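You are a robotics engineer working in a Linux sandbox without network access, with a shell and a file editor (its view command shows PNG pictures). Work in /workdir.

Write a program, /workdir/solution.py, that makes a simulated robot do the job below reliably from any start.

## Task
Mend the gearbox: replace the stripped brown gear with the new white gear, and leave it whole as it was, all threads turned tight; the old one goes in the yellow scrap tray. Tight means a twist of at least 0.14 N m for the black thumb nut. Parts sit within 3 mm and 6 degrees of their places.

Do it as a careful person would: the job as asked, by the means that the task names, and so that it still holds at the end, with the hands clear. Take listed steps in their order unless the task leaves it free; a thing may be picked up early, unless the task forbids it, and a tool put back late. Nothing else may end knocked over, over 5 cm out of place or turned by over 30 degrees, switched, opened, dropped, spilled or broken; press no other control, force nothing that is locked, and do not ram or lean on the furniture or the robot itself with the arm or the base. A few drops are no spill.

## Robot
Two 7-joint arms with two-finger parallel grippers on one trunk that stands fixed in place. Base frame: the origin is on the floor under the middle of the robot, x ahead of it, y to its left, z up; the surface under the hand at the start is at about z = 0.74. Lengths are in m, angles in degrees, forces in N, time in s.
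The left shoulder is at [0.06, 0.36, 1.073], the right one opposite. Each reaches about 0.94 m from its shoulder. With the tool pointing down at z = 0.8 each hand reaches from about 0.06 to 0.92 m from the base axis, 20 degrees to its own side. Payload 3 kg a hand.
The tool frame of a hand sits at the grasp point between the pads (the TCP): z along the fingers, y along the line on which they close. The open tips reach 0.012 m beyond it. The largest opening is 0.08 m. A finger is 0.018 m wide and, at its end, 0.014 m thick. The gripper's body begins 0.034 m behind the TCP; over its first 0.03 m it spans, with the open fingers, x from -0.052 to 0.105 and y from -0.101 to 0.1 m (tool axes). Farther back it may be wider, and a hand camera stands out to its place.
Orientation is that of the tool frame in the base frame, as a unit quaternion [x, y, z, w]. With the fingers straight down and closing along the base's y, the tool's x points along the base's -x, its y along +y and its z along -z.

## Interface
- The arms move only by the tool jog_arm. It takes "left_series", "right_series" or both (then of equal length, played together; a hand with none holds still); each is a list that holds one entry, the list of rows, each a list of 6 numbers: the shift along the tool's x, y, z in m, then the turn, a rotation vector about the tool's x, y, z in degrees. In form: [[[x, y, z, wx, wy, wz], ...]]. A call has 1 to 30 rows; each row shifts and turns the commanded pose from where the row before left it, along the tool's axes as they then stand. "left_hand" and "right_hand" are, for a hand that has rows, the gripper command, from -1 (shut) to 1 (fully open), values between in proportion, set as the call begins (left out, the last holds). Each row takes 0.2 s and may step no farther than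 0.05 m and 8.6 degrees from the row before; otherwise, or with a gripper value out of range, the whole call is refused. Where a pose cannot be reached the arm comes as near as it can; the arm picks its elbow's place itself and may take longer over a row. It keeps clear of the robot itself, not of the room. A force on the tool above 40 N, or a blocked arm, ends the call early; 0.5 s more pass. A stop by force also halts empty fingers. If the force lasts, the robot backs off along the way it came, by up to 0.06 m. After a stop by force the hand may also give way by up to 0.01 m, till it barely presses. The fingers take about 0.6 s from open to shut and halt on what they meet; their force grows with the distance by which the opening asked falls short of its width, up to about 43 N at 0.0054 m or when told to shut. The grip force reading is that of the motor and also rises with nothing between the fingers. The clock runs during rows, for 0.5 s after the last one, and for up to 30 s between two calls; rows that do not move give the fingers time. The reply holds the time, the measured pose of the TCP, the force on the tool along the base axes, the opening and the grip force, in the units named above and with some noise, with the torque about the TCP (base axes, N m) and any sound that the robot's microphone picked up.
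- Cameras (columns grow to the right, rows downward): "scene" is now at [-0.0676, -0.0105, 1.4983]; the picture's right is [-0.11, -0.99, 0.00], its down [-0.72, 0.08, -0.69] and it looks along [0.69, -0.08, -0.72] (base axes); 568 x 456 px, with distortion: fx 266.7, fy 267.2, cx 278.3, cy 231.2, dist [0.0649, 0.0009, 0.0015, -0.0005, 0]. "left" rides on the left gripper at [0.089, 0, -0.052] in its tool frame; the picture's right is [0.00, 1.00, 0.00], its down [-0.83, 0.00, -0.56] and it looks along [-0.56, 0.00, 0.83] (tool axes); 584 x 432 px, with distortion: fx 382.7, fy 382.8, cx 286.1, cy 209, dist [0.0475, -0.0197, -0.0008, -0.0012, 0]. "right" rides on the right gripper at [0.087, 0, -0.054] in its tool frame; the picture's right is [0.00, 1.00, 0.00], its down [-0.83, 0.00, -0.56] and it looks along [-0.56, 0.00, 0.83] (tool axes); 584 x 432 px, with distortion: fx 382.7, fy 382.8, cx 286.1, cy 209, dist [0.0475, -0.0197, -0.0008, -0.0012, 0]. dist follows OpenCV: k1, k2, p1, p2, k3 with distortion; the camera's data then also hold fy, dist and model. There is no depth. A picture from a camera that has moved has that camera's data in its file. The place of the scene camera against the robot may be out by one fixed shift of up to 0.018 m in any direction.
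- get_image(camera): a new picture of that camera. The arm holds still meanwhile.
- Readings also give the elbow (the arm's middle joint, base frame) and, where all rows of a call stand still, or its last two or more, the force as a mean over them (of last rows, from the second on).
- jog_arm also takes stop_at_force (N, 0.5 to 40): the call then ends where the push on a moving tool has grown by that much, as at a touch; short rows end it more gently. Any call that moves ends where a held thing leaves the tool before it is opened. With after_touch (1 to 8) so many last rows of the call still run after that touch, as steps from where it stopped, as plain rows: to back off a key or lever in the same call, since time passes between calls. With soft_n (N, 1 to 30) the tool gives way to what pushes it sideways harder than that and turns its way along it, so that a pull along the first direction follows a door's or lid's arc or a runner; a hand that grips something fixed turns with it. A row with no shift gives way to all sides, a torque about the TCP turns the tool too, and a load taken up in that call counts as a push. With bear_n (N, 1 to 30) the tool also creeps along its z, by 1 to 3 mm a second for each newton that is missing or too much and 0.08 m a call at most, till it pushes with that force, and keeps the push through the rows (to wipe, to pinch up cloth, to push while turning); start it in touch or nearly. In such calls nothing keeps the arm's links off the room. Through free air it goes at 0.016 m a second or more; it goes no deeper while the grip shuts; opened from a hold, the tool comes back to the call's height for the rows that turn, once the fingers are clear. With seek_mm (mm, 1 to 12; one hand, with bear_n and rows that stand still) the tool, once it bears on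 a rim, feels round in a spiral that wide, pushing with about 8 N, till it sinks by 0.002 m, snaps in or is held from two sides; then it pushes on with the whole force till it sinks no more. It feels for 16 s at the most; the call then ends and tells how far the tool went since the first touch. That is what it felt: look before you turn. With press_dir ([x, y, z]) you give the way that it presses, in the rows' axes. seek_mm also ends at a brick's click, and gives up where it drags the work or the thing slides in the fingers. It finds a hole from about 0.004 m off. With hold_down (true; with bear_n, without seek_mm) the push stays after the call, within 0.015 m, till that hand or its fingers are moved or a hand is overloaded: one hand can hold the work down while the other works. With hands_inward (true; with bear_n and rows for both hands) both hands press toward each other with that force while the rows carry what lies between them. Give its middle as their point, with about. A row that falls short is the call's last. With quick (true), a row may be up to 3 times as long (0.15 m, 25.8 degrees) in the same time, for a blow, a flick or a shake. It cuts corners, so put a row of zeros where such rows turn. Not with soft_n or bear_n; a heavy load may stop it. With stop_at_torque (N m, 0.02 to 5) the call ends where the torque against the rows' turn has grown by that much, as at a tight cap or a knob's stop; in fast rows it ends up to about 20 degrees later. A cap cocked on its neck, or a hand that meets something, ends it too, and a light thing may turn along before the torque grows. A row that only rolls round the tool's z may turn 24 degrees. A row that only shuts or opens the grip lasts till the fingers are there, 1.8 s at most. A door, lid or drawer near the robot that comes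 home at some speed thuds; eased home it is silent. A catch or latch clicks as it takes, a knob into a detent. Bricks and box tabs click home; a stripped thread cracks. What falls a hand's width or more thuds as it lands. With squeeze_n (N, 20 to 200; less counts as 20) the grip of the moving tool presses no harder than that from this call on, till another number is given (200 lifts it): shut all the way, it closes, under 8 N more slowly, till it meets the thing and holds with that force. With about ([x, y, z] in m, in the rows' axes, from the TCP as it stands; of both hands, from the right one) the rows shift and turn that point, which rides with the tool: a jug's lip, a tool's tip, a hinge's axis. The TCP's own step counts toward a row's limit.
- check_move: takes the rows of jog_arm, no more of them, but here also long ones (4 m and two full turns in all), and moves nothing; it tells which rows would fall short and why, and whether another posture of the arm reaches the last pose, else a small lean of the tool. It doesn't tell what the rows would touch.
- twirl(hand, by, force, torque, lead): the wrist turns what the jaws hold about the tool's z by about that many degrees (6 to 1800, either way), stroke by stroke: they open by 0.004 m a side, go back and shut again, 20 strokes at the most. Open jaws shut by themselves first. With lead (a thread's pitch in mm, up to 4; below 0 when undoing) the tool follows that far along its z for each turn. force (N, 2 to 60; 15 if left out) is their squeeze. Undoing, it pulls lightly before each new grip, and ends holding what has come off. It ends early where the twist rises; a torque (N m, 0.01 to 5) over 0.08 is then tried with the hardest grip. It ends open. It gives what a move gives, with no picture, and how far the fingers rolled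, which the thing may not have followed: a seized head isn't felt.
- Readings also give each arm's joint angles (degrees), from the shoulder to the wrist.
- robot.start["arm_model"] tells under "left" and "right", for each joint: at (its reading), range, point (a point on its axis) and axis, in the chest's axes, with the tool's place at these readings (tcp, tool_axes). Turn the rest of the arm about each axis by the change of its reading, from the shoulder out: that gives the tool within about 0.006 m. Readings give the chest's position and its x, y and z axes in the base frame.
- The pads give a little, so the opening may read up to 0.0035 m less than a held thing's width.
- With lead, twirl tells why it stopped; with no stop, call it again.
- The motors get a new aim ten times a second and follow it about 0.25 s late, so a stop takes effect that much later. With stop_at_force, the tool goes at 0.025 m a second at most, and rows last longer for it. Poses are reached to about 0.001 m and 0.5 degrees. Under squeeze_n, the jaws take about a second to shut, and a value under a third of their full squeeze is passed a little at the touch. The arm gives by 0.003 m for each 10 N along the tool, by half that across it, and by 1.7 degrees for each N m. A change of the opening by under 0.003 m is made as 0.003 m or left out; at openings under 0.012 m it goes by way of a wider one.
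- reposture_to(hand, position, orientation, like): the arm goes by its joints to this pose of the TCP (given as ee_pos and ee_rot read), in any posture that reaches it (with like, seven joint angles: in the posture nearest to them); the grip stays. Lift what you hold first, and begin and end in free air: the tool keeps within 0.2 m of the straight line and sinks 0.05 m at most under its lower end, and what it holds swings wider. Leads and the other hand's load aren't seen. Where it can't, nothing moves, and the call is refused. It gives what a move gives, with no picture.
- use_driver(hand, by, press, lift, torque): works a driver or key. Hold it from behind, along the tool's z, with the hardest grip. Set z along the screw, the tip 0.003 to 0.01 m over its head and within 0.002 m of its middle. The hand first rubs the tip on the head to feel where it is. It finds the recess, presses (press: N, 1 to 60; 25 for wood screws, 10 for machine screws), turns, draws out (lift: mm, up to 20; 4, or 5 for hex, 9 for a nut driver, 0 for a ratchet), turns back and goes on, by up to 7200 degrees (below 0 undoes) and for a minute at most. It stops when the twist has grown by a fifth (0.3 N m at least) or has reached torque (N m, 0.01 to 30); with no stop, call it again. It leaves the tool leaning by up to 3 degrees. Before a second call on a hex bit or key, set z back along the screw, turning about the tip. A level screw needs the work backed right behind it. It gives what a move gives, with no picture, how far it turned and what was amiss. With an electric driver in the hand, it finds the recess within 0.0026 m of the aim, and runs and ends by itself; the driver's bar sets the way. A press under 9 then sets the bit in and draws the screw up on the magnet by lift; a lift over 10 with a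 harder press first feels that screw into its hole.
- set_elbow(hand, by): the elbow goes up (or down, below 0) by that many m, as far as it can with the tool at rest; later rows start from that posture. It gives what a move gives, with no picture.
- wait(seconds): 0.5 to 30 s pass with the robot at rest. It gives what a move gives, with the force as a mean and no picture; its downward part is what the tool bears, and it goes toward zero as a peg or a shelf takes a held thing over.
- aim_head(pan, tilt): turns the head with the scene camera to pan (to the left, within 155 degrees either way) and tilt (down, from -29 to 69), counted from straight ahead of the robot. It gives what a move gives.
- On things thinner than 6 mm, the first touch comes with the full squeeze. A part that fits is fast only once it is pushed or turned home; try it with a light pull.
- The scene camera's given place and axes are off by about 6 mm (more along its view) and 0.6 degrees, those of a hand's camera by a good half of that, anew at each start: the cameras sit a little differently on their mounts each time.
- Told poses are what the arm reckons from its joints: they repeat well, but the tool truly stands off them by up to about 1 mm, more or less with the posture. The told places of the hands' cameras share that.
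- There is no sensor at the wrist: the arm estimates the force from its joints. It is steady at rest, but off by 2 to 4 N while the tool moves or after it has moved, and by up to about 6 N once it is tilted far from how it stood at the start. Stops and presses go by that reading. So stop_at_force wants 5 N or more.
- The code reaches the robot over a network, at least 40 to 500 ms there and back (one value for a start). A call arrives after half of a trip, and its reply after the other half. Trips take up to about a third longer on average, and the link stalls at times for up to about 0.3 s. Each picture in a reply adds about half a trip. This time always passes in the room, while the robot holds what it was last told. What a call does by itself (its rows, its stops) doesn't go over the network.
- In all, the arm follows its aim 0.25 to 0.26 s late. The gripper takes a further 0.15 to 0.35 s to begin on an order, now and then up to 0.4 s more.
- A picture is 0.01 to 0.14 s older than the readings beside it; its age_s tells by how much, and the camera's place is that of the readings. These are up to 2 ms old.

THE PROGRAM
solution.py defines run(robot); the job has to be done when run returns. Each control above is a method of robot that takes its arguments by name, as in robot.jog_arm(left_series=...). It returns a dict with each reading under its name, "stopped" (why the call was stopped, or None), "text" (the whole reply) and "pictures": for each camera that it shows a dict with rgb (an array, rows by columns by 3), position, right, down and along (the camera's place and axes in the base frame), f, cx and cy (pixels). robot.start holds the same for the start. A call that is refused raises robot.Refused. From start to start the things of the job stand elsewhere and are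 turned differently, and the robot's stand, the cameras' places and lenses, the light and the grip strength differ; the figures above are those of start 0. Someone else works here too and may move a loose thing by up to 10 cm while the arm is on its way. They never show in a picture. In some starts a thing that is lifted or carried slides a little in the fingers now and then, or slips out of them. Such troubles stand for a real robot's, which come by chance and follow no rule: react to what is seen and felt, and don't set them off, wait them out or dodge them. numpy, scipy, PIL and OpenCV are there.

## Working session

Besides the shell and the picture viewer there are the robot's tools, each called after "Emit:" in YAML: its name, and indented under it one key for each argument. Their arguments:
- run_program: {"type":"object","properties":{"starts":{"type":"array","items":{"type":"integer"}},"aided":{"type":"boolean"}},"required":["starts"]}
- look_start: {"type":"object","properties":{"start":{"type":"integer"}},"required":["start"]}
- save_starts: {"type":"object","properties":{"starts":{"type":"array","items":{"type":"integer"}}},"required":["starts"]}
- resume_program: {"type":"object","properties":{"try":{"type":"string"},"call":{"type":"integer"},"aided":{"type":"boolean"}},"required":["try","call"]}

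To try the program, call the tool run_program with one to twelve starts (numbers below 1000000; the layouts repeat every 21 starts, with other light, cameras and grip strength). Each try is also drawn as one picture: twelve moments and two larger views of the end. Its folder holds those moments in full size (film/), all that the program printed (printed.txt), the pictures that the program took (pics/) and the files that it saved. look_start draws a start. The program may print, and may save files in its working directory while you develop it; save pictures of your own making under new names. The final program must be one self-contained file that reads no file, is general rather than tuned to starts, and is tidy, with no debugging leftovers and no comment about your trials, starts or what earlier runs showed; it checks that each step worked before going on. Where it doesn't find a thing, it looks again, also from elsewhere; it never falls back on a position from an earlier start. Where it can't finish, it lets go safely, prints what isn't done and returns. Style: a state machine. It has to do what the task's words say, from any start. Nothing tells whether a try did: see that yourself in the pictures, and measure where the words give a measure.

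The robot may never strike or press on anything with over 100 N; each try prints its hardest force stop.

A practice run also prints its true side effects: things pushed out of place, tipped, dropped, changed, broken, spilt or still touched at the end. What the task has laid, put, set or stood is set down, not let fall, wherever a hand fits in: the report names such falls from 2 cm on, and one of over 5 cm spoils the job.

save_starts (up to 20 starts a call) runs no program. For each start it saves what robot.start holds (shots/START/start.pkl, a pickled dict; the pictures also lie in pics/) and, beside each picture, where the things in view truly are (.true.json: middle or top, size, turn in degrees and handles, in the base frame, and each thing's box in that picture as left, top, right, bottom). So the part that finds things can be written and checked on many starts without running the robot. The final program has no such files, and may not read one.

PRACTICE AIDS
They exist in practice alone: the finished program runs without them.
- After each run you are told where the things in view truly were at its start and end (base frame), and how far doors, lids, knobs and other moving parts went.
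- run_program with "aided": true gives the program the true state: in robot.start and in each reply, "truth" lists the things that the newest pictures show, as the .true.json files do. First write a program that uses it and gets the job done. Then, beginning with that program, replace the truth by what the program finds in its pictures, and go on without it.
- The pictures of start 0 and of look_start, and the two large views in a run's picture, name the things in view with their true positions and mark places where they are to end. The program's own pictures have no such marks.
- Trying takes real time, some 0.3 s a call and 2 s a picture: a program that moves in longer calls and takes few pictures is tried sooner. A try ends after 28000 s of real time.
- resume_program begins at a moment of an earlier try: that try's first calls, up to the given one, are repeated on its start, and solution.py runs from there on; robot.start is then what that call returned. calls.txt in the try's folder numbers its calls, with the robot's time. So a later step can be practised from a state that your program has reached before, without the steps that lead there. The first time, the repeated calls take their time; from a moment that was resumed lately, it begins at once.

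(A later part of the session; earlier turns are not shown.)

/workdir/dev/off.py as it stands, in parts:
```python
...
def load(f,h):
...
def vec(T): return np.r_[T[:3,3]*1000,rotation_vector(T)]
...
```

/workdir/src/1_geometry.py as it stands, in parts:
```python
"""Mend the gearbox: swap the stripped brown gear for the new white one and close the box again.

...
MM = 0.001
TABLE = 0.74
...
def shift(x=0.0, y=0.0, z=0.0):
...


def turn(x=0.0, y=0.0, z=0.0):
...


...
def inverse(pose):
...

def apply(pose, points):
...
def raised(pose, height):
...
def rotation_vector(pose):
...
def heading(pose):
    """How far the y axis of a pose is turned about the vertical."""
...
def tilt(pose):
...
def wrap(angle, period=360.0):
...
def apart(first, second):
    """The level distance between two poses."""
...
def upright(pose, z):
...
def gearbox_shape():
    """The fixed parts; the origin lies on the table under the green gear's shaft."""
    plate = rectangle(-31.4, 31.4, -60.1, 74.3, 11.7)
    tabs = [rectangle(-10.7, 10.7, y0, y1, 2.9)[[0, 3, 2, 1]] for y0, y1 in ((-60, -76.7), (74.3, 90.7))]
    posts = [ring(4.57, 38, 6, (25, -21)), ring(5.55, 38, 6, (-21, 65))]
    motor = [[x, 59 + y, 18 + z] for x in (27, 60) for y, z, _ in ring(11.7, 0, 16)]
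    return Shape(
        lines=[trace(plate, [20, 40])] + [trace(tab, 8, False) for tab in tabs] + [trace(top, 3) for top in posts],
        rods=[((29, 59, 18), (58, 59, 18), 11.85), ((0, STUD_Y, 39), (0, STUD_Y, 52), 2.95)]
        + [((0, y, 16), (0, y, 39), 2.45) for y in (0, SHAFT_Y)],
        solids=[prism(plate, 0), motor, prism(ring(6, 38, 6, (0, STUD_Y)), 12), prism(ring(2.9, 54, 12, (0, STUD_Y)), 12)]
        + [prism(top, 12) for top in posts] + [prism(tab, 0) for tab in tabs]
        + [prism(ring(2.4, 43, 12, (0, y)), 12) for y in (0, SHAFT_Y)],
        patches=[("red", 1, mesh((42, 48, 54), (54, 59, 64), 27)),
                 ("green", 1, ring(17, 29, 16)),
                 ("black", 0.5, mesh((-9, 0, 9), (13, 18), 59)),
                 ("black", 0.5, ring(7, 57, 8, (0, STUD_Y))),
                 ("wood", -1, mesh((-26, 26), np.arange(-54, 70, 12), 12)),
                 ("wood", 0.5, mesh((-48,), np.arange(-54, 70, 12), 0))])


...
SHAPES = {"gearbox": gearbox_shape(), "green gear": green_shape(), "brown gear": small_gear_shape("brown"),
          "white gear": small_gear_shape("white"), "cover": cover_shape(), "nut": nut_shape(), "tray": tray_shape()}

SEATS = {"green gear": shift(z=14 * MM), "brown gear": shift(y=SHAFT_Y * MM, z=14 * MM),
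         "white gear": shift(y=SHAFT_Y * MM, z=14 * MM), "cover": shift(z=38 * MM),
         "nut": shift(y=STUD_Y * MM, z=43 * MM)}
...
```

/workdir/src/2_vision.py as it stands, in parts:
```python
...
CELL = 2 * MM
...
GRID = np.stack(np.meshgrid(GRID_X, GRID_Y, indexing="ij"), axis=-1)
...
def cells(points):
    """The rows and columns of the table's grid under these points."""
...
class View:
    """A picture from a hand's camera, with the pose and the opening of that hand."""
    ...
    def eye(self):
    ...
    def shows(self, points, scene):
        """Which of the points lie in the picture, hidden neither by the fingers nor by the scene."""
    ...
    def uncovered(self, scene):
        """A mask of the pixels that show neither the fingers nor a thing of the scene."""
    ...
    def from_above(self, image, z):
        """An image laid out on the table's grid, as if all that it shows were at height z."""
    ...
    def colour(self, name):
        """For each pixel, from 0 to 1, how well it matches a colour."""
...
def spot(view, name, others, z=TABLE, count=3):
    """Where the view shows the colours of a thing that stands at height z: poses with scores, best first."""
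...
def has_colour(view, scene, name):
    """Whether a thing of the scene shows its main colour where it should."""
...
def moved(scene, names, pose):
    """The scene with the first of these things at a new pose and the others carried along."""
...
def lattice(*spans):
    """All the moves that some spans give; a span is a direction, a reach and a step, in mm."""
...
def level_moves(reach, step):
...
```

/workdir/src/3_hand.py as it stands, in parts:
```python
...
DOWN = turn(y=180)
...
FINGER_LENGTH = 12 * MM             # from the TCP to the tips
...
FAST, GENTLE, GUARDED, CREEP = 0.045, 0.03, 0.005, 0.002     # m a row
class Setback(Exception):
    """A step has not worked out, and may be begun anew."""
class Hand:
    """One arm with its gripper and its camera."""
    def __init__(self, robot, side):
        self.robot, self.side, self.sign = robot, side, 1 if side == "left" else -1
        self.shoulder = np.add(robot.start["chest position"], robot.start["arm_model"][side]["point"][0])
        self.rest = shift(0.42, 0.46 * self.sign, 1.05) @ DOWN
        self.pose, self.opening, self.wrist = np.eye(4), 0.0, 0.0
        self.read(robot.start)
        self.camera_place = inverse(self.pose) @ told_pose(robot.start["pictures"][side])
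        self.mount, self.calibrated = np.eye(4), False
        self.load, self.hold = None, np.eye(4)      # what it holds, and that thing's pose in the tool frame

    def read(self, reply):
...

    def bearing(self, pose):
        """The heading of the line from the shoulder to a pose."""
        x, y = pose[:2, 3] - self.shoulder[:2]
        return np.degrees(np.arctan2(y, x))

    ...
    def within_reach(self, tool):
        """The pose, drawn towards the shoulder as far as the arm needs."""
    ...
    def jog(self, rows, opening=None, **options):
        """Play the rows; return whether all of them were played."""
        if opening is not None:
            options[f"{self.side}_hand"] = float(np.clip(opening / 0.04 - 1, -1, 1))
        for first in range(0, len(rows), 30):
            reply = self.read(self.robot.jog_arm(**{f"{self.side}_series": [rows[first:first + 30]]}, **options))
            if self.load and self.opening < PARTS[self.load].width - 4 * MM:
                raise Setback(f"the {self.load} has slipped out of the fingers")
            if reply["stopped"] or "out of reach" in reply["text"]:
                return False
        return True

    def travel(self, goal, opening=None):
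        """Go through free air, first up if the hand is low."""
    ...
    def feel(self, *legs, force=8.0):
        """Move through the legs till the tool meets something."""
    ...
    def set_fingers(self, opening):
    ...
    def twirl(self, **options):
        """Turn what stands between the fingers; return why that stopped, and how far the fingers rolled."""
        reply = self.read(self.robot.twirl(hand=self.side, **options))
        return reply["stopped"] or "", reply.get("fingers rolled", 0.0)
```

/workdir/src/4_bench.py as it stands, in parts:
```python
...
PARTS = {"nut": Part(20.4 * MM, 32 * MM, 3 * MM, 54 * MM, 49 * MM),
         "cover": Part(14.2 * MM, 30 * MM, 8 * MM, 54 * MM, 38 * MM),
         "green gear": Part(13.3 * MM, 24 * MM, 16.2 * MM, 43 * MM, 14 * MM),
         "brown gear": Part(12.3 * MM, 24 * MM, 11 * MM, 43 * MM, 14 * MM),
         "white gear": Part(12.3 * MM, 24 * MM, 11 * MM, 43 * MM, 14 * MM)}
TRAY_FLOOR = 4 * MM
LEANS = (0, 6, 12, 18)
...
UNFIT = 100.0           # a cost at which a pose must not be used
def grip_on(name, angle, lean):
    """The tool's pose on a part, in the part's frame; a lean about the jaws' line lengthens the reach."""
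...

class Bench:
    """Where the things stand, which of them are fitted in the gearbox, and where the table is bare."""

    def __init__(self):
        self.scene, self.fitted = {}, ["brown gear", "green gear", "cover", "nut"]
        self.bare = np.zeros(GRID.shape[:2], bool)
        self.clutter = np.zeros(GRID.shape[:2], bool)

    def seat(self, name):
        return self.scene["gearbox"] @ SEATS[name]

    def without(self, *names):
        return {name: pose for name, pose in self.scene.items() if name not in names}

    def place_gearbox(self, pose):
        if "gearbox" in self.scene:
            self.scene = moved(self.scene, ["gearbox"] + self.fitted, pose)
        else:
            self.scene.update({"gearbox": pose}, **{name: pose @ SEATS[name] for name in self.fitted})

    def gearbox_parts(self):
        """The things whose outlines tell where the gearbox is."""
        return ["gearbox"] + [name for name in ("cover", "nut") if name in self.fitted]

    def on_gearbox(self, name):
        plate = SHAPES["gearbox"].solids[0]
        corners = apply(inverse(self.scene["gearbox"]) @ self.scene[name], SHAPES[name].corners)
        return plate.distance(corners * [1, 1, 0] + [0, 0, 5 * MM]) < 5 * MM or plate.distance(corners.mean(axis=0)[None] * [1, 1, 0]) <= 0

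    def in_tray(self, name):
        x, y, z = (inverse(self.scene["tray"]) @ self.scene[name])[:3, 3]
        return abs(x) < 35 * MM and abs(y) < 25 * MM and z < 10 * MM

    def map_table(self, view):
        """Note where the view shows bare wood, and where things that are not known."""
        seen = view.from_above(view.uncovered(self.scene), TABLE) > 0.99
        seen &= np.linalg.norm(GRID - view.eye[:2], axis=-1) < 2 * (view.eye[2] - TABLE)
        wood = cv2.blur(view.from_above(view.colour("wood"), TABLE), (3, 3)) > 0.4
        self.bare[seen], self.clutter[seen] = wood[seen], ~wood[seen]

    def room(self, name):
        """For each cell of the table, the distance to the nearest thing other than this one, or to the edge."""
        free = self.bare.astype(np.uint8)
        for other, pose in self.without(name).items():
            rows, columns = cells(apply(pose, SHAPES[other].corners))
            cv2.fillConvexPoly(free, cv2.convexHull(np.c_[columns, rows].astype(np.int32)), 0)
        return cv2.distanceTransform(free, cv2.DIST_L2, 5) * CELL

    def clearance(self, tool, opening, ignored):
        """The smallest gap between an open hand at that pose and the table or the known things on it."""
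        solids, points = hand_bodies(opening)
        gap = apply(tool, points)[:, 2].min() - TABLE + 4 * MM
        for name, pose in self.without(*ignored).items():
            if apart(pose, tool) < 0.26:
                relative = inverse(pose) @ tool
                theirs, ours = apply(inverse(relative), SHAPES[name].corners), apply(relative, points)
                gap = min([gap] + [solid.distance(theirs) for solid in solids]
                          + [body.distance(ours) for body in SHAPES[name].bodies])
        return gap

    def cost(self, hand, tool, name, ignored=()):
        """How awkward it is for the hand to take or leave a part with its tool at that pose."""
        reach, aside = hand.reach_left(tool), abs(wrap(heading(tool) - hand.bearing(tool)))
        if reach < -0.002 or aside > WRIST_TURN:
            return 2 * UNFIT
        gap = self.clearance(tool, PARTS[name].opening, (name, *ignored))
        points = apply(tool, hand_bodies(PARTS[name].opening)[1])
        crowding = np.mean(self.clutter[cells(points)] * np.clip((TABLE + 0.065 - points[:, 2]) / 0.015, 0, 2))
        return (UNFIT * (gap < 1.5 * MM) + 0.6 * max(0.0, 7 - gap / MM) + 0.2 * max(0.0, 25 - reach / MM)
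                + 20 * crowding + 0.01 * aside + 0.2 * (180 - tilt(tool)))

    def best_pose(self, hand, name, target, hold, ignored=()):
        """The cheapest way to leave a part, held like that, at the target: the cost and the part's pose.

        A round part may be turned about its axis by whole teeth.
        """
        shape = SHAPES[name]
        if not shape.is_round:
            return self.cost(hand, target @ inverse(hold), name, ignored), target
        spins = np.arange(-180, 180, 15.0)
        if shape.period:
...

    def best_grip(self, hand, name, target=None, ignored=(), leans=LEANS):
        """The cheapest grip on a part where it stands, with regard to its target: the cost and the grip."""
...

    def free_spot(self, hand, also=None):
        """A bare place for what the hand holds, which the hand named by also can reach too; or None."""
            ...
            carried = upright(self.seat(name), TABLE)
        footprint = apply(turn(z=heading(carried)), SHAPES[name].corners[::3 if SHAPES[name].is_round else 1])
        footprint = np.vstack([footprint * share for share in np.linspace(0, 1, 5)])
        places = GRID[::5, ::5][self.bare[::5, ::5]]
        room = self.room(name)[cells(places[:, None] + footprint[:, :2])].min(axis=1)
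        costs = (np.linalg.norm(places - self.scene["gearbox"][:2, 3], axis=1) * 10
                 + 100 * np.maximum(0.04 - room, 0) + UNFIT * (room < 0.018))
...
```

View /workdir/tmp/a.png

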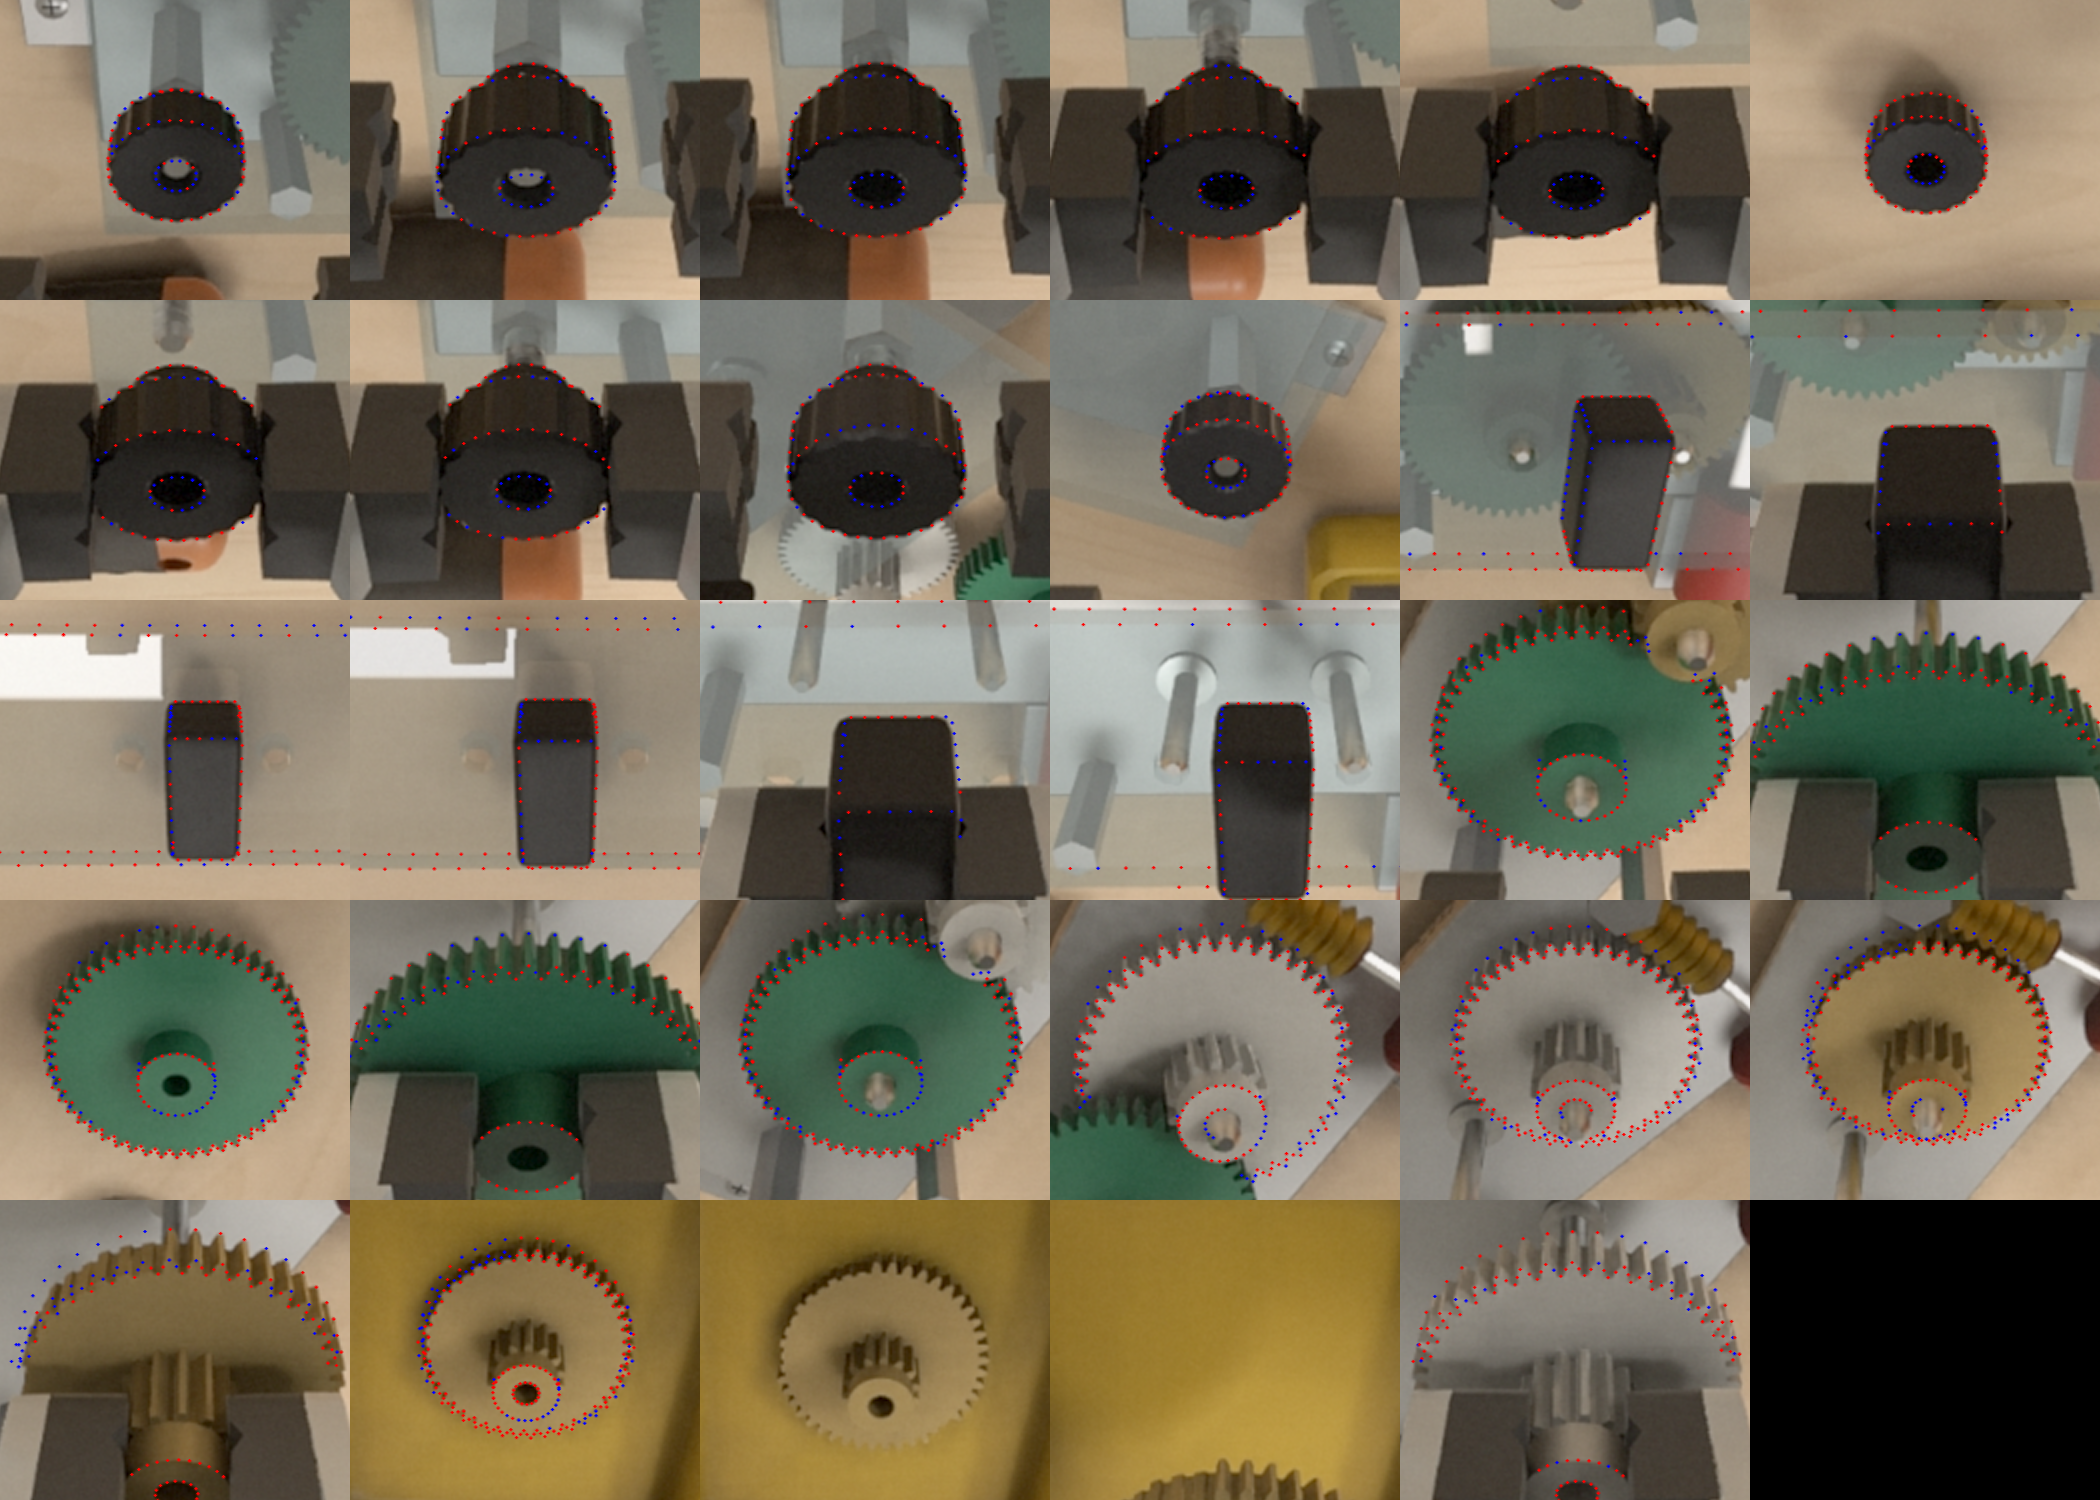

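```bash
cd /workdir && python - <<'EOF'
import re
p='src/4_bench.py'; s=open(p).read()
old=s[s.index('class Bench:'):s.index('    def clearance(self')]
new='''class Bench:
    """Where the things stand, which of them are fitted in the gearbox, and where the table is bare."""

    def __init__(self):
        self.scene, self.fitted = {}, ["brown gear", "green gear", "cover", "nut"]
        self.bare = np.zeros(GRID.shape[:2], bool)
        self.clutter = np.zeros(GRID.shape[:2], bool)

    def seat(self, name):
        return self.scene["gearbox"] @ SEATS[name]

    def without(self, *names):
        return {name: pose for name, pose in self.scene.items() if name not in names}

    def place_gearbox(self, pose):
        if "gearbox" in self.scene:
            self.scene = moved(self.scene, ["gearbox"] + self.fitted, pose)
        else:
            self.scene.update({"gearbox": pose}, **{name: pose @ SEATS[name] for name in self.fitted})

    def place(self, name, pose, held=False):
        """Note where a loose thing is, and from that whether it is fitted."""
        self.scene[name] = pose
        self.fitted = [other for other in self.fitted if other != name]
        if name in PARTS and not held:
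            off = inverse(self.seat(name)) @ pose
            level = -3 * MM < off[2, 3] < PARTS[name].home - SEATS[name][2, 3] + 2.5 * MM
            straight = tilt(off) < 5 and (SHAPES[name].is_round or abs(heading(off)) < 5)
            if level and straight and np.linalg.norm(off[:2, 3]) < 2.5 * MM:
                self.fitted.append(name)

    def gearbox_parts(self):
        """The things whose outlines tell where the gearbox is."""
        return ["gearbox"] + [name for name in ("cover", "nut") if name in self.fitted]

    def on_gearbox(self, name):
        relative = inverse(self.scene["gearbox"]) @ self.scene[name]
        corners = apply(relative, SHAPES[name].corners)
        points = np.vstack([corners, corners.mean(axis=0)]) * [1, 1, 0]
        return SHAPES["gearbox"].solids[0].distance(points) < 5 * MM

    def in_tray(self, name):
        x, y, z = (inverse(self.scene["tray"]) @ self.scene[name])[:3, 3]
        return abs(x) < 35 * MM and abs(y) < 25 * MM and z < 10 * MM

    # ------------------------------------------------------------------------ seeing

    def see_gearbox(self, view):
        """Measure the gearbox anew, about the place at which this hand has first found it."""
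        scene = moved(self.scene, ["gearbox"] + self.fitted, view.hand.gearbox)
        outline = measure(view, scene, ["gearbox"], [1.5, 1.5, 0.7, 0.1, 0.1, 0.3], lattice(*level_moves(3, 0.5)), [0])
        seen = outline is not None and len(outline.points) > 80 and outline.quality > 0.55
        self.place_gearbox(outline.pose if seen else view.hand.gearbox)
        return seen

    def fits(self, view, name, guess, spread, moves, turns=None):
        """The outline of a thing near a guess, if the view shows its edges and its colour there."""
        outline = measure(view, {**self.scene, name: guess}, [name], spread, moves, turns)
        if outline and outline.quality > 0.48 and has_colour(view, {**self.scene, name: outline.pose}, name):
            return outline
        return None

    def see(self, view, name):
        """Measure a thing where it was last or wherever its colours show; return whether it is there."""
        spread = [3, 3, 2.0 if name == "nut" and name in self.fitted else 0.7, 0.4, 0.4, 5]
        outline = name in self.scene and self.fits(view, name, self.scene[name], spread, lattice(*level_moves(5, 0.5)))
        if not outline:
            turns = None if SHAPES[name].is_round else np.arange(-10, 10.1, 1)
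            outlines = [self.fits(view, name, guess, spread, lattice(*level_moves(8, 0.8)), turns)
                        for guess in self.guesses(view, name)]
            outline = max(filter(None, outlines), key=lambda found: found.quality, default=None)
        if outline:
            self.place(name, outline.pose)
        return bool(outline)

    def guesses(self, view, name):
        """The places at which a view shows the colours of a thing."""
        others = self.without(name) if name == "tray" else self.without(name, "tray")
        return [pose for pose, score in spot(view, name, others) if score > 0.4]

    def see_load(self, view):
        """Measure how the part sits in the fingers; return whether it shows there."""
        hand = view.hand
        across, aside, along = view.tool[:3, :3].T
        outline = self.fits(view, hand.load, view.tool @ hand.hold, [1.5, 1.5, 0.6, 0.4, 0.4, 3],
                            lattice((across, 3, 0.5), (aside, 2, 0.5)))
        if outline:
            hand.hold = inverse(view.tool) @ outline.pose
        self.place(hand.load, view.tool @ hand.hold, held=True)
        return bool(outline)

    def map_table(self, view):
        """Note where the view shows bare wood, and where things that are not known."""
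        seen = view.from_above(view.uncovered(self.scene), TABLE) > 0.99
        seen &= np.linalg.norm(GRID - view.eye[:2], axis=-1) < 2 * (view.eye[2] - TABLE)
        wood = cv2.blur(view.from_above(view.colour("wood"), TABLE), (3, 3)) > 0.4
        self.bare[seen], self.clutter[seen] = wood[seen], ~wood[seen]
        self.clutter &= cv2.erode(self.vacant(view.hand.load), np.ones((9, 9), np.uint8)) > 0

    # ------------------------------------------------------------------------ planning

    def vacant(self, ignored):
        """A mask of the cells over which no known thing stands."""
        mask = np.ones(GRID.shape[:2], np.uint8)
        for name, pose in self.without(ignored).items():
            rows, columns = cells(apply(pose, SHAPES[name].corners))
            cv2.fillConvexPoly(mask, cv2.convexHull(np.c_[columns, rows].astype(np.int32)), 0)
        return mask

    def room(self, name, pose, moves):
        """For each of some level moves of a part from that pose, its distance to other things or the edge."""
        distances = cv2.distanceTransform(self.vacant(name) & self.bare, cv2.DIST_L2, 5) * CELL
        corners = SHAPES[name].corners[::3 if SHAPES[name].is_round else 1]
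        footprint = apply(pose, np.vstack([corners * share for share in np.linspace(0, 1, 5)]))
        return distances[cells(np.asarray(moves)[:, None] + footprint[:, :2])].min(axis=1)

'''
s=s.replace(old,new)
old=s[s.index('        footprint = apply(turn(z=heading(carried))'):s.index('        costs = (np.linalg.norm(places')]
new='''        places = GRID[::5, ::5][self.bare[::5, ::5]]
        room = self.room(name, carried, places - carried[:2, 3])
'''
s=s.replace(old,new)
open(p,'w').write(s.rstrip('\n')+'\n')

p='src/3_hand.py'; s=open(p).read()
s=s.replace('''        self.mount, self.calibrated = np.eye(4), False
''','''        self.mount, self.gearbox = np.eye(4), None   # the camera's error, and the gearbox as this hand reckons it
''')
s=s.replace('''            if self.load and self.opening < PARTS[self.load].width - 4 * MM:
''','''            if self.has_lost_load():
''')
s=s.replace('''    def bearing(self, pose):''','''    def has_lost_load(self):
        return self.load is not None and self.opening < PARTS[self.load].width - 4 * MM

    def bearing(self, pose):''')
s=s.replace('''        """Turn what stands between the fingers; return why that stopped, and how far the fingers rolled."""
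        reply = self.read(self.robot.twirl(hand=self.side, **options))
        return reply["stopped"] or "", reply.get("fingers rolled", 0.0)''','''        """Turn what stands between the fingers; return why that stopped, if it did."""
        return self.read(self.robot.twirl(hand=self.side, **options))["stopped"] or ""''')
open(p,'w').write(s.rstrip('\n')+'\n\n')
for p in ('src/1_geometry.py','src/2_vision.py','src/4_bench.py'):
    s=open(p).read(); open(p,'w').write(s.rstrip('\n')+'\n\n')
EOF
cat > src/5_job.py <<'EOF'

# ---------------------------------------------------------------------------- the moves of the job

CARRY = 70 * MM         # how high fingertips and loads stay over the table on their way
NUT_PITCH = 1.0         # mm
NUT_TORQUE = 0.25       # N m; well over the twist that counts as tight
STATIONS = [shift(x, y, 1.02) @ turn(z=yaw) @ DOWN @ turn(y=lean) for x, lean, yaw, ys in (
    (0.55, 0, 0, (0.12, -0.12, 0.4, -0.4)), (0.68, 20, 0, (0.15, -0.15)), (0.6, 0, 50, (-0.2,)), (0.6, 0, -50, (0.2,)))
    for y in ys]


def hover(tool):
    """The pose over a grip from which the camera sees the part."""
    return raised(tool, max(45 * MM, TABLE + CARRY + FINGER_LENGTH - tool[2, 3]))


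def at_height(pose, height):
    return raised(pose, TABLE + height - pose[2, 3])


class Worker:
    """Looks for things, takes them and puts them down, with one hand at a time."""

    def __init__(self, robot):
        self.bench = Bench()
        self.hands = [Hand(robot, side) for side in ("left", "right")]
        self.hand = self.hands[0]
        self.first_views = [View(robot.start["pictures"][hand.side], hand) for hand in self.hands]

    def engage(self, hand):
        """Make way for a hand."""
        for other in self.hands:
            if other is not hand and apart(other.pose, other.rest) > 0.02:
                other.travel(other.rest)
        self.hand = hand
        return hand

    def nearest_hand(self, pose):
        return min(self.hands, key=lambda hand: apart(pose, shift(*hand.shoulder)) - 0.05 * (hand is self.hand))

    # ------------------------------------------------------------------------ looking

    def look(self, name=None):
        """Take a picture and bring the bench up to date; return whether the named thing shows."""
        view = self.hand.look()
        if self.hand.load and not self.bench.see_load(view):
            raise Setback(f"the {self.hand.load} does not sit right in the fingers")
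        shown = self.bench.see_gearbox(view)
        if name not in (None, "gearbox"):
            shown = self.bench.see(view, name)
        self.bench.map_table(view)
        return shown

    def look_at(self, name, pose):
        """Go to where a thing may be and look for it from near."""
        hand = self.engage(self.nearest_hand(pose))
        distance = 0.14 if name in ("tray", "cover") else 0.11
        tool = shift(*pose[:2, 3], TABLE + distance) @ turn(z=hand.bearing(pose)) @ DOWN
        hand.travel(hand.within_reach(tool), 0.08)
        return self.look(name)

    def overviews(self, near=None):
        """Wide views: first those of the start, or one from over a given place, then from all stations."""
        if near is None:
            yield from self.first_views
            stations = STATIONS
        else:
            over = shift(near[0, 3] - 0.04, near[1, 3], 0.98) @ DOWN
            stations = [over] + sorted(STATIONS, key=lambda station: apart(station, over))
        for station in stations:
            hand = self.engage(self.nearest_hand(station))
            hand.travel(hand.within_reach(station), 0.08)
            yield hand.look()

    def find(self, name):
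        """Search the table for a loose thing."""
        last, tried = self.bench.scene.get(name), []
        if last is not None and self.look_at(name, last):
            return
        for view in self.overviews(last):
            for guess in self.bench.guesses(view, name):
                if sum(apart(guess, other) < 0.03 for other in tried) < 2:
                    tried.append(guess)
                    if self.look_at(name, guess):
                        return
        raise Setback(f"the {name} is nowhere to be seen")

    def find_gearbox(self):
        for view in self.overviews():
            for guess in self.bench.guesses(view, "gearbox"):
                trial = Bench()
                trial.place_gearbox(guess)
                outline = measure(view, trial.scene, trial.gearbox_parts(), [9, 9, 6, 1, 1, 5],
                                  lattice(*level_moves(14, 1.4)), np.arange(-12, 12.1, 1.5))
                if outline and len(outline.points) > 250 and outline.quality > 0.5:
                    self.bench.place_gearbox(upright(outline.pose, TABLE))
                    return
        raise Setback("the gearbox is nowhere to be seen")

    def calibrate(self, hand):
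        """Look at the gearbox from three sides to learn how the hand's camera sits."""
        self.engage(hand)
        hand.mount, outlines = np.eye(4), []
        for yaw, lean in ((0, 22), (-60, 0), (60, 0)):
            box = self.bench.scene["gearbox"]
            middle = shift(*apply(box, [0, 7 * MM, 35 * MM]))
            hand.travel(hand.within_reach(middle @ turn(z=hand.bearing(box) + yaw) @ DOWN @ turn(y=-lean) @ shift(z=-0.09)), 0.08)
            view = hand.look()
            outline = measure(view, self.bench.scene, self.bench.gearbox_parts(), [5, 5, 5, 1, 1, 2],
                              lattice(*level_moves(15, 1), (box[:3, 3] - view.eye, 9, 3)), [0] if outlines else [-1.5, 0, 1.5])
            if outline is None or outline.quality < 0.55:
                raise Setback(f"the {hand.side} camera does not show the gearbox clearly")
            if not outlines:
                self.bench.place_gearbox(upright(outline.pose, TABLE))
            outlines.append(outline)
        hand.gearbox = calibrate(hand, outlines, outlines[0].pose)
        for outline in outlines:
            if not self.bench.see_gearbox(outline.view):
                raise Setback(f"the views of the {hand.side} camera do not agree")
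            self.bench.map_table(outline.view)

    # ------------------------------------------------------------------------ taking

    def choose(self, name, target=None, leans=LEANS):
        """The cost, the hand and the grip of the best way to take a part for a target."""
        options = []
        for hand in self.hands:
            cost, grip = self.bench.best_grip(hand, name, target, ("tray",) if name == "brown gear" else (), leans)
            options.append((cost + (hand is not self.hand), hand, grip))
        return min(options, key=lambda option: option[0])

    def reach_for(self, name, target=None, leans=LEANS):
        """Look at a part from just above and bring the open fingers round it; False if no hand can."""
        for _ in range(4):
            cost, hand, grip = self.choose(name, target, leans)
            if cost >= UNFIT:
                return False
            planned = self.bench.scene[name] @ grip
            self.engage(hand).travel(hover(planned), PARTS[name].opening)
            if not self.look(name):
                self.find(name)
                continue
            tool = self.bench.scene[name] @ grip
            if SHAPES[name].is_round:
                tool = shift(*self.bench.scene[name][:3, 3]) @ turn(z=wrap(heading(planned) - heading(tool))) \
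                    @ shift(*-self.bench.scene[name][:3, 3]) @ tool
            if apart(tool, planned) < 5 * MM and abs(wrap(heading(tool) - heading(planned))) < 5:
                hand.feel((raised(tool, 22 * MM), GUARDED), (tool, GUARDED))
                if np.linalg.norm(hand.pose[:3, 3] - tool[:3, 3]) > 2 * MM:
                    raise Setback(f"the fingers do not get round the {name}")
                return True
        raise Setback(f"the {name} does not stay where it is seen")

    def note_load(self, name):
        self.hand.load, self.hand.hold = name, inverse(self.hand.pose) @ self.bench.scene[name]
        self.bench.place(name, self.bench.scene[name], held=True)

    def lift(self):
        """Raise the load straight up; let go of it if it is caught."""
        hand = self.hand
        for _ in range(2):
            if hand.feel((at_height(hand.pose @ hand.hold, CARRY) @ inverse(hand.hold), GUARDED), force=12):
                return
        if (hand.pose @ hand.hold)[2, 3] < TABLE + CARRY - 10 * MM:
            raise Setback(f"the {self.release()} is caught")

    def take(self, name, target=None, leans=LEANS):
        """Take a part in a grip that suits the target; if no hand has one, move the part nearer first."""
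        if self.hand.load == name:
            return
        if not self.reach_for(name, target, leans):
            if target is None:
                raise Setback(f"no hand can take the {name}")
            self.take(name)
            self.park(min(self.hands, key=lambda hand: apart(target, shift(*hand.shoulder))))
            if not self.reach_for(name, target, leans):
                raise Setback(f"no hand can bring the {name} to its place")
        self.hand.set_fingers(0.0)
        if abs(self.hand.opening - PARTS[name].width) > 1.5 * MM:
            self.hand.set_fingers(PARTS[name].opening)
            raise Setback(f"the fingers have not closed on the {name}")
        self.note_load(name)
        self.lift()

    # ------------------------------------------------------------------------ putting down

    def carry(self, target, height=CARRY):
        self.hand.travel(at_height(target, height) @ inverse(self.hand.hold))

    def lower(self, target, slow_from, tolerance):
        """Lower the load on to the target till it rests; return whether it got there."""
        hand = self.hand
        tool = target @ inverse(hand.hold)
        for _ in range(2):
            legs = [(raised(tool, slow_from), GUARDED)] if hand.pose[2, 3] > tool[2, 3] + slow_from else []
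            hand.feel(*legs, (raised(tool, -4 * MM), CREEP), force=7)
            if hand.pose[2, 3] - tool[2, 3] < tolerance:
                return True
        return False

    def release(self):
        """Open the fingers and go up; return the name of what they held."""
        hand = self.hand
        name, hand.load = hand.load, None
        self.bench.place(name, hand.pose @ hand.hold)
        hand.set_fingers(PARTS[name].opening)
        hand.travel(hover(hand.pose))
        return name

    def release_and_check(self):
        name = self.release()
        if not self.look(name):
            self.find(name)

    def park(self, receiver=None):
        """Stand the load on a bare part of the table, within reach of the receiver too."""
        hand = self.hand
        for _ in range(4):
            target = self.bench.free_spot(hand, receiver)
            if target is None:
                raise Setback(f"there is no free place for the {hand.load}")
            self.carry(target)
            self.look()
            if self.bench.room(hand.load, target, [(0, 0)])[0] > 10 * MM:
                if self.lower(target, 8 * MM, 2.5 * MM):
                    self.release_and_check()
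                    return
                self.lift()
        raise Setback(f"the {hand.load} cannot be stood on the table")

    def put_in_tray(self):
        hand = self.hand
        for _ in range(4):
            tray = self.bench.scene["tray"]
            cost, target = self.bench.best_pose(hand, hand.load, upright(tray, TABLE + TRAY_FLOOR), hand.hold, ("tray",))
            if cost >= UNFIT:
                raise Setback("the tray is out of reach")
            self.carry(target)
            if not self.look("tray"):
                raise Setback("the tray is not where it was")
            if apart(tray, self.bench.scene["tray"]) < 6 * MM:
                if self.lower(target, 8 * MM, 3 * MM):
                    self.release_and_check()
                    return
                self.lift()
        raise Setback(f"the {hand.load} cannot be laid in the tray")

    def put_on_pin(self):
        """Line the load up over its shaft or stud and lower it till it rests."""
        hand, name, part = self.hand, self.hand.load, PARTS[self.hand.load]
        cost, target = self.bench.best_pose(hand, name, self.bench.seat(name), hand.hold)
        if cost >= UNFIT:
            raise Setback(f"the {name} cannot be fitted from this grip")
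        place = inverse(self.bench.scene["gearbox"]) @ target
        self.carry(target)
        self.look()
        for _ in range(4):
            self.carry(self.bench.scene["gearbox"] @ place, part.pin + 5 * MM)
            if not self.look("gearbox"):
                raise Setback("the gearbox does not show")
            target = raised(self.bench.scene["gearbox"] @ place, part.home - SEATS[name][2, 3])
            if self.lower(target, part.pin - part.home + 2 * MM, 2 * MM):
                return
            hand.feel((at_height(hand.pose @ hand.hold, part.pin + 10 * MM) @ inverse(hand.hold), GUARDED), force=12)
        raise Setback(f"the {name} does not go home")

    def recover(self):
        """Get the hand empty and up, and find again what it has lost."""
        hand = self.hand
        if hand.has_lost_load():
            name, hand.load = hand.load, None
            fallen = hand.pose @ hand.hold
            over_seat = apart(fallen, self.bench.seat(name)) < 3 * MM
            self.bench.place(name, at_height(fallen, PARTS[name].home) if over_seat else upright(fallen, TABLE))
            hand.travel(hover(hand.pose))
            self.find(name)
        elif hand.load:
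            self.lift()
            self.park()
        elif hand.pose[2, 3] < TABLE + CARRY:
            hand.travel(hover(hand.pose))


# ---------------------------------------------------------------------------- the state machine

class State(Enum):
    SURVEY = "find the gearbox, the white gear and the tray"
    UNDO_NUT = "undo the thumb nut"
    PARK_NUT = "lay the thumb nut aside"
    PARK_COVER = "take the cover off"
    PARK_GREEN = "take the green gear out"
    SCRAP_BROWN = "put the brown gear in the tray"
    FIT_WHITE = "fit the white gear"
    FIT_GREEN = "fit the green gear"
    FIT_COVER = "put the cover on"
    FIT_NUT = "start the thumb nut on its stud"
    TIGHTEN = "tighten the thumb nut"
    INSPECT = "check the finished work"
    DONE = "done"


ATTEMPTS = 6        # how often a state may be entered


class Job(Worker):
    """Each state has a method of its name, which does that step and returns the next state."""

    def survey(self):
        if any(hand.gearbox is None for hand in self.hands):
            self.bench = Bench()
            self.find_gearbox()
            box = self.bench.scene["gearbox"]
            for hand in sorted(self.hands, key=lambda hand: -apart(box, shift(*hand.shoulder))):
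                self.calibrate(hand)
            for view in self.first_views:
                self.bench.map_table(view)
        self.find("white gear")
        self.find("tray")
        return State.UNDO_NUT

    def twirl_nut(self, **options):
        """Set the fingers round the nut on its stud and turn it for a while; return why that stopped."""
        if not self.reach_for("nut", leans=(0,)):
            raise Setback("no hand can turn the nut")
        if "nut" not in self.bench.fitted:
            raise Setback("the nut is not on its stud")
        return self.hand.twirl(**options)

    def undo_nut(self):
        for _ in range(6):
            if "nut" not in self.bench.fitted:
                return State.PARK_NUT
            if "come off" in self.twirl_nut(by=-1800, lead=-NUT_PITCH, force=30):
                self.bench.scene["nut"] = self.hand.pose @ inverse(grip_on("nut", 0, 0))
                self.note_load("nut")
                self.lift()
        raise Setback("the nut does not come off")

    def clear_away(self, name):
        if self.hand.load == name or self.bench.on_gearbox(name):
            self.take(name)
            self.park()

    def park_nut(self):
        if "nut" in self.bench.fitted:
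            return State.UNDO_NUT
        self.clear_away("nut")
        return State.PARK_COVER

    def park_cover(self):
        self.clear_away("cover")
        return State.PARK_GREEN

    def park_green(self):
        self.clear_away("green gear")
        return State.SCRAP_BROWN

    def scrap_brown(self):
        self.find("tray")
        if not self.bench.in_tray("brown gear"):
            self.take("brown gear", upright(self.bench.scene["tray"], TABLE + TRAY_FLOOR))
            self.put_in_tray()
        return State.FIT_WHITE if self.bench.in_tray("brown gear") else State.SCRAP_BROWN

    def fit(self, name):
        if name not in self.bench.fitted:
            self.take(name, self.bench.seat(name))
            self.put_on_pin()
            self.release_and_check()
        if name not in self.bench.fitted:
            raise Setback(f"the {name} does not sit in its place")

    def fit_white(self):
        self.fit("white gear")
        return State.FIT_GREEN

    def fit_green(self):
        self.fit("green gear")
        return State.FIT_COVER

    def fit_cover(self):
        self.fit("cover")
        return State.FIT_NUT

    def fit_nut(self):
        if "nut" not in self.bench.fitted:
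            self.take("nut", self.bench.seat("nut"), leans=(0,))
            self.put_on_pin()
            self.hand.load = None
            self.bench.place("nut", self.hand.pose @ self.hand.hold)
            self.hand.twirl(by=720, lead=NUT_PITCH, force=25, torque=NUT_TORQUE)
        return State.TIGHTEN

    def tighten(self):
        for _ in range(6):
            if "nut" not in self.bench.fitted:
                return State.FIT_NUT
            if "torque asked for" in self.twirl_nut(by=1800, lead=NUT_PITCH, force=25, torque=NUT_TORQUE):
                self.hand.travel(hover(self.hand.pose))
                if self.look("nut") and self.bench.scene["nut"][2, 3] - self.bench.seat("nut")[2, 3] < 1.8 * MM:
                    return State.INSPECT
        raise Setback("the nut does not come tight on the cover")

    def inspect(self):
        self.find("tray")
        if not (self.look("brown gear") and self.bench.in_tray("brown gear")):
            self.find("brown gear")
        return State.DONE if self.bench.in_tray("brown gear") else State.SCRAP_BROWN

    def withdraw(self):
        """Set down what is still held, right where it is if need be, and take both hands away."""
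        hand = self.hand
        if hand.load and not hand.has_lost_load():
            self.lower(upright(hand.pose @ hand.hold, TABLE), 8 * MM, 2.5 * MM)
            self.release()
        hand.load = None
        self.engage(hand).travel(hand.rest)


def run(robot):
    job, state, entered, upset = Job(robot), State.SURVEY, Counter(), False
    while state is not State.DONE and entered[state] < ATTEMPTS:
        entered[state] += 1
        try:
            if upset:
                job.recover()
            state, upset = getattr(job, state.name.lower())(), False
        except (Setback, robot.Refused) as setback:
            print(f"While trying to {state.value}: {setback}.")
            upset = True
    for ending in [job.recover] * upset + [job.withdraw]:
        try:
            ending()
        except (Setback, robot.Refused) as setback:
            print(f"While clearing up: {setback}.")
    undone = [step.value for step in list(State)[list(State).index(state):-1]]
    print("Not done: " + "; ".join(undone) + "." if undone else "The gearbox is mended.")
EOF
cat > dev/wrap.py <<'EOF'

# ======== dev logging ========
import pickle as _pk, time as _time, sys as _sys, traceback as _tb
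np.set_printoptions(suppress=True, linewidth=220, precision=2)
_L=open('log.txt','w'); _S={'t':0.0,'n':0,'call':0,'truth':{},'job':None,'state':''}
_KEY={'green gear':'large green gear','white gear':'new white gear','brown gear':'stripped brown gear','cover':'clear gearbox cover','nut':'black thumb nut','tray':'yellow scrap tray'}
def _log(*a): _L.write(f"{_S['t']:6.1f} #{_S['call']:<3d} "+' '.join(str(x) for x in a)+'\n'); _L.flush()
def _vec(T): return np.r_[T[:3,3]*1000,rotation_vector(T)]
def _p(T): return f'({T[0,3]*1000:.1f} {T[1,3]*1000:.1f} {(T[2,3]-TABLE)*1000:.1f} h{heading(T):.1f} t{min(tilt(T),180-tilt(T)):.1f})'
def _t(n):
    t=_S['truth'].get(_KEY.get(n))
    return '' if t is None else f"TRUE({t['centre'][0]*1000:.0f} {t['centre'][1]*1000:.0f} {(t['foot_top_z'][0]-TABLE)*1000:.0f} y{t['yaw']:.0f} t{t['tilt']})"
class _R:
    def __init__(s,r): s._r=r; s.start=r.start; s.Refused=r.Refused
    def __getattr__(s,k):
        f=getattr(s._r,k)
        def g(**kw):
            r=f(**kw); _S['call']+=1; _S['t']=r.get('time_s',_S['t']); _S['last']=r
            if k=='get_image': _S['truth']={t['name']:t for t in r.get('truth') or []}; return r
            side=kw.get('hand') or ('left' if 'left_series' in kw else 'right')
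            extra=[l for l in r['text'].split('\n') if not l.startswith(('left_','right_','chest','head','time_s','stops so','stopped','truth'))]
            o={a:(len(b[0]) if a.endswith('series') else round(b,2) if isinstance(b,float) else b) for a,b in kw.items()}
            p=r[side+'_ee_pos']
            _log('   ',k,' '.join(f'{a}={b}' for a,b in o.items()),f"-> {p[0]*1000:.1f} {p[1]*1000:.1f} {(p[2]-TABLE)*1000:.1f} w={r[side+'_width']*1000:.1f} f={r[side+'_wrist_force']} j7={r[side+'_joint angles'][6]}",('STOP '+r['stopped'][:95]) if r['stopped'] else '',str(extra)[:260] if extra else '')
            return r
        return g
def _trace(cls,name,show=None):
    f=getattr(cls,name)
    def g(self,*a,**k):
        t0=_time.process_time(); r=f(self,*a,**k)
        if show: show(self,r,_time.process_time()-t0,*a,**k)
        return r
    setattr(cls,name,g)
def _look(h,v,dt):
    _S['n']+=1; j=_S['job']
    ok,png=cv2.imencode('.png',v.rgb.astype(np.uint8))
    _pk.dump(dict(png=png,focal=v.focal,centre=v.centre,dist=v.distortion,told=v.told,opening=v.opening,side=h.side,mount=h.mount,camera_place=h.camera_place,gearbox=h.gearbox,load=h.load,hold=h.hold,scene=dict(j.bench.scene),fitted=list(j.bench.fitted),truth=_S['truth'],state=_S['state'],t=_S['t']),open(f"v{_S['n']:03d}.pkl",'wb'))
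    _log(f"  LOOK v{_S['n']:03d}",h.side,_p(v.tool),'load',h.load)
_trace(Hand,'look',_look)
_measure=measure
def measure(view,scene,names,*a,**k):
    o=_measure(view,scene,names,*a,**k)
    if o is not None: _log('      measure',names[0],len(o.points),f'q={o.quality:.2f}',_p(o.pose),'from',_p(scene[names[0]]),_t(names[0]))
    return o
_trace(Bench,'see',lambda b,r,dt,v,n:_log('    see',n,r,b.fitted,f'{dt:.1f}s'))
_trace(Bench,'see_load',lambda b,r,dt,v:_log('    see_load',r,_vec(inverse(DOWN)@v.hand.hold)[:3],f'tilt {180-tilt(v.hand.hold):.1f}',f'{dt:.1f}s'))
_trace(Bench,'free_spot',lambda b,r,dt,*a:_log('  free_spot',None if r is None else _p(r),f'{dt:.1f}s'))
_trace(Worker,'choose',lambda w,r,dt,n,*a,**k:_log('  choose',n,f'{r[0]:.1f}',r[1].side,None if r[2] is None else _p(w.bench.scene[n]@r[2]),f'{dt:.1f}s'))
_trace(Worker,'calibrate',lambda w,r,dt,h:_log('  calibrated',h.side,_vec(h.mount),_p(h.gearbox),f'{dt:.1f}s'))
_trace(Worker,'lower',lambda w,r,dt,t,*a:_log('  lower',r,'off',(w.hand.pose@w.hand.hold-t)[:3,3]*1000))
def _state(name):
    f=getattr(Job,name)
    def g(self):
        _S['state']=name; _S['job']=self; _log('STATE',name)
        _pk.dump(dict(bench=self.bench.__dict__,hand=self.hand.side,hands=[{k:v for k,v in h.__dict__.items() if k!='robot'} for h in self.hands]),open(f"s_{_S['call']:03d}_{name}.pkl",'wb'))
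        try: return f(self)
        except Exception as e: _log('!!! EXC',repr(e)); raise
    setattr(Job,name,g)
for _n in [s.name.lower() for s in State][:-1]+['recover','withdraw']: _state(_n)
_run=run
def run(robot):
    try: _run(_R(robot))
    except Exception: _log(_tb.format_exc()); raise
    print('t',_S['t'])
EOF
cat > mk.sh <<'EOF'
#!/bin/bash
# mk.sh [dev files...] : build solution.py
cd /workdir && cat src/[0-9]*.py "$@" > solution.py && python -c "import ast;ast.parse(open('solution.py').read())" && wc -l solution.py
EOF
chmod +x mk.sh; ./mk.sh dev/wrap.py
cd dev && python - <<'EOF'
from off import *
for k,(m,b) in pickle.load(open('mounts.pkl','rb')).items(): print(k,vec(m))
EOF
```

```text
1413 solution.py
(2, 'left') [ 3.36 -2.83  1.61  0.3  -0.    0.37]
(2, 'right') [-1.46 -2.14  3.8  -0.02 -0.02  0.21]
(3, 'left') [ 0.3   3.85  1.51 -0.11 -0.09  0.27]
(3, 'right') [2.89 0.05 1.17 0.28 0.05 0.13]
(4, 'left') [-3.66 -1.49 -1.24 -0.22  0.07  0.11]
(4, 'right') [-1.12  2.34 -2.26 -0.16 -0.15  0.14]
(7, 'left') [ 2.12 -4.62 -1.53 -0.01  0.31 -0.24]
(7, 'right') [-0.03 -1.63  0.79  0.18  0.35  0.1 ]
(10, 'left') [-2.42  2.95 -2.9  -0.12  0.48 -0.06]
(10, 'right') [ 0.94 -2.87  3.08 -0.32  0.17  0.06]
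(12, 'left') [-0.91  0.44  0.47 -0.06  0.    0.05]
(12, 'right') [ 3.67  3.8  -3.   -0.03 -0.33  0.29]
```

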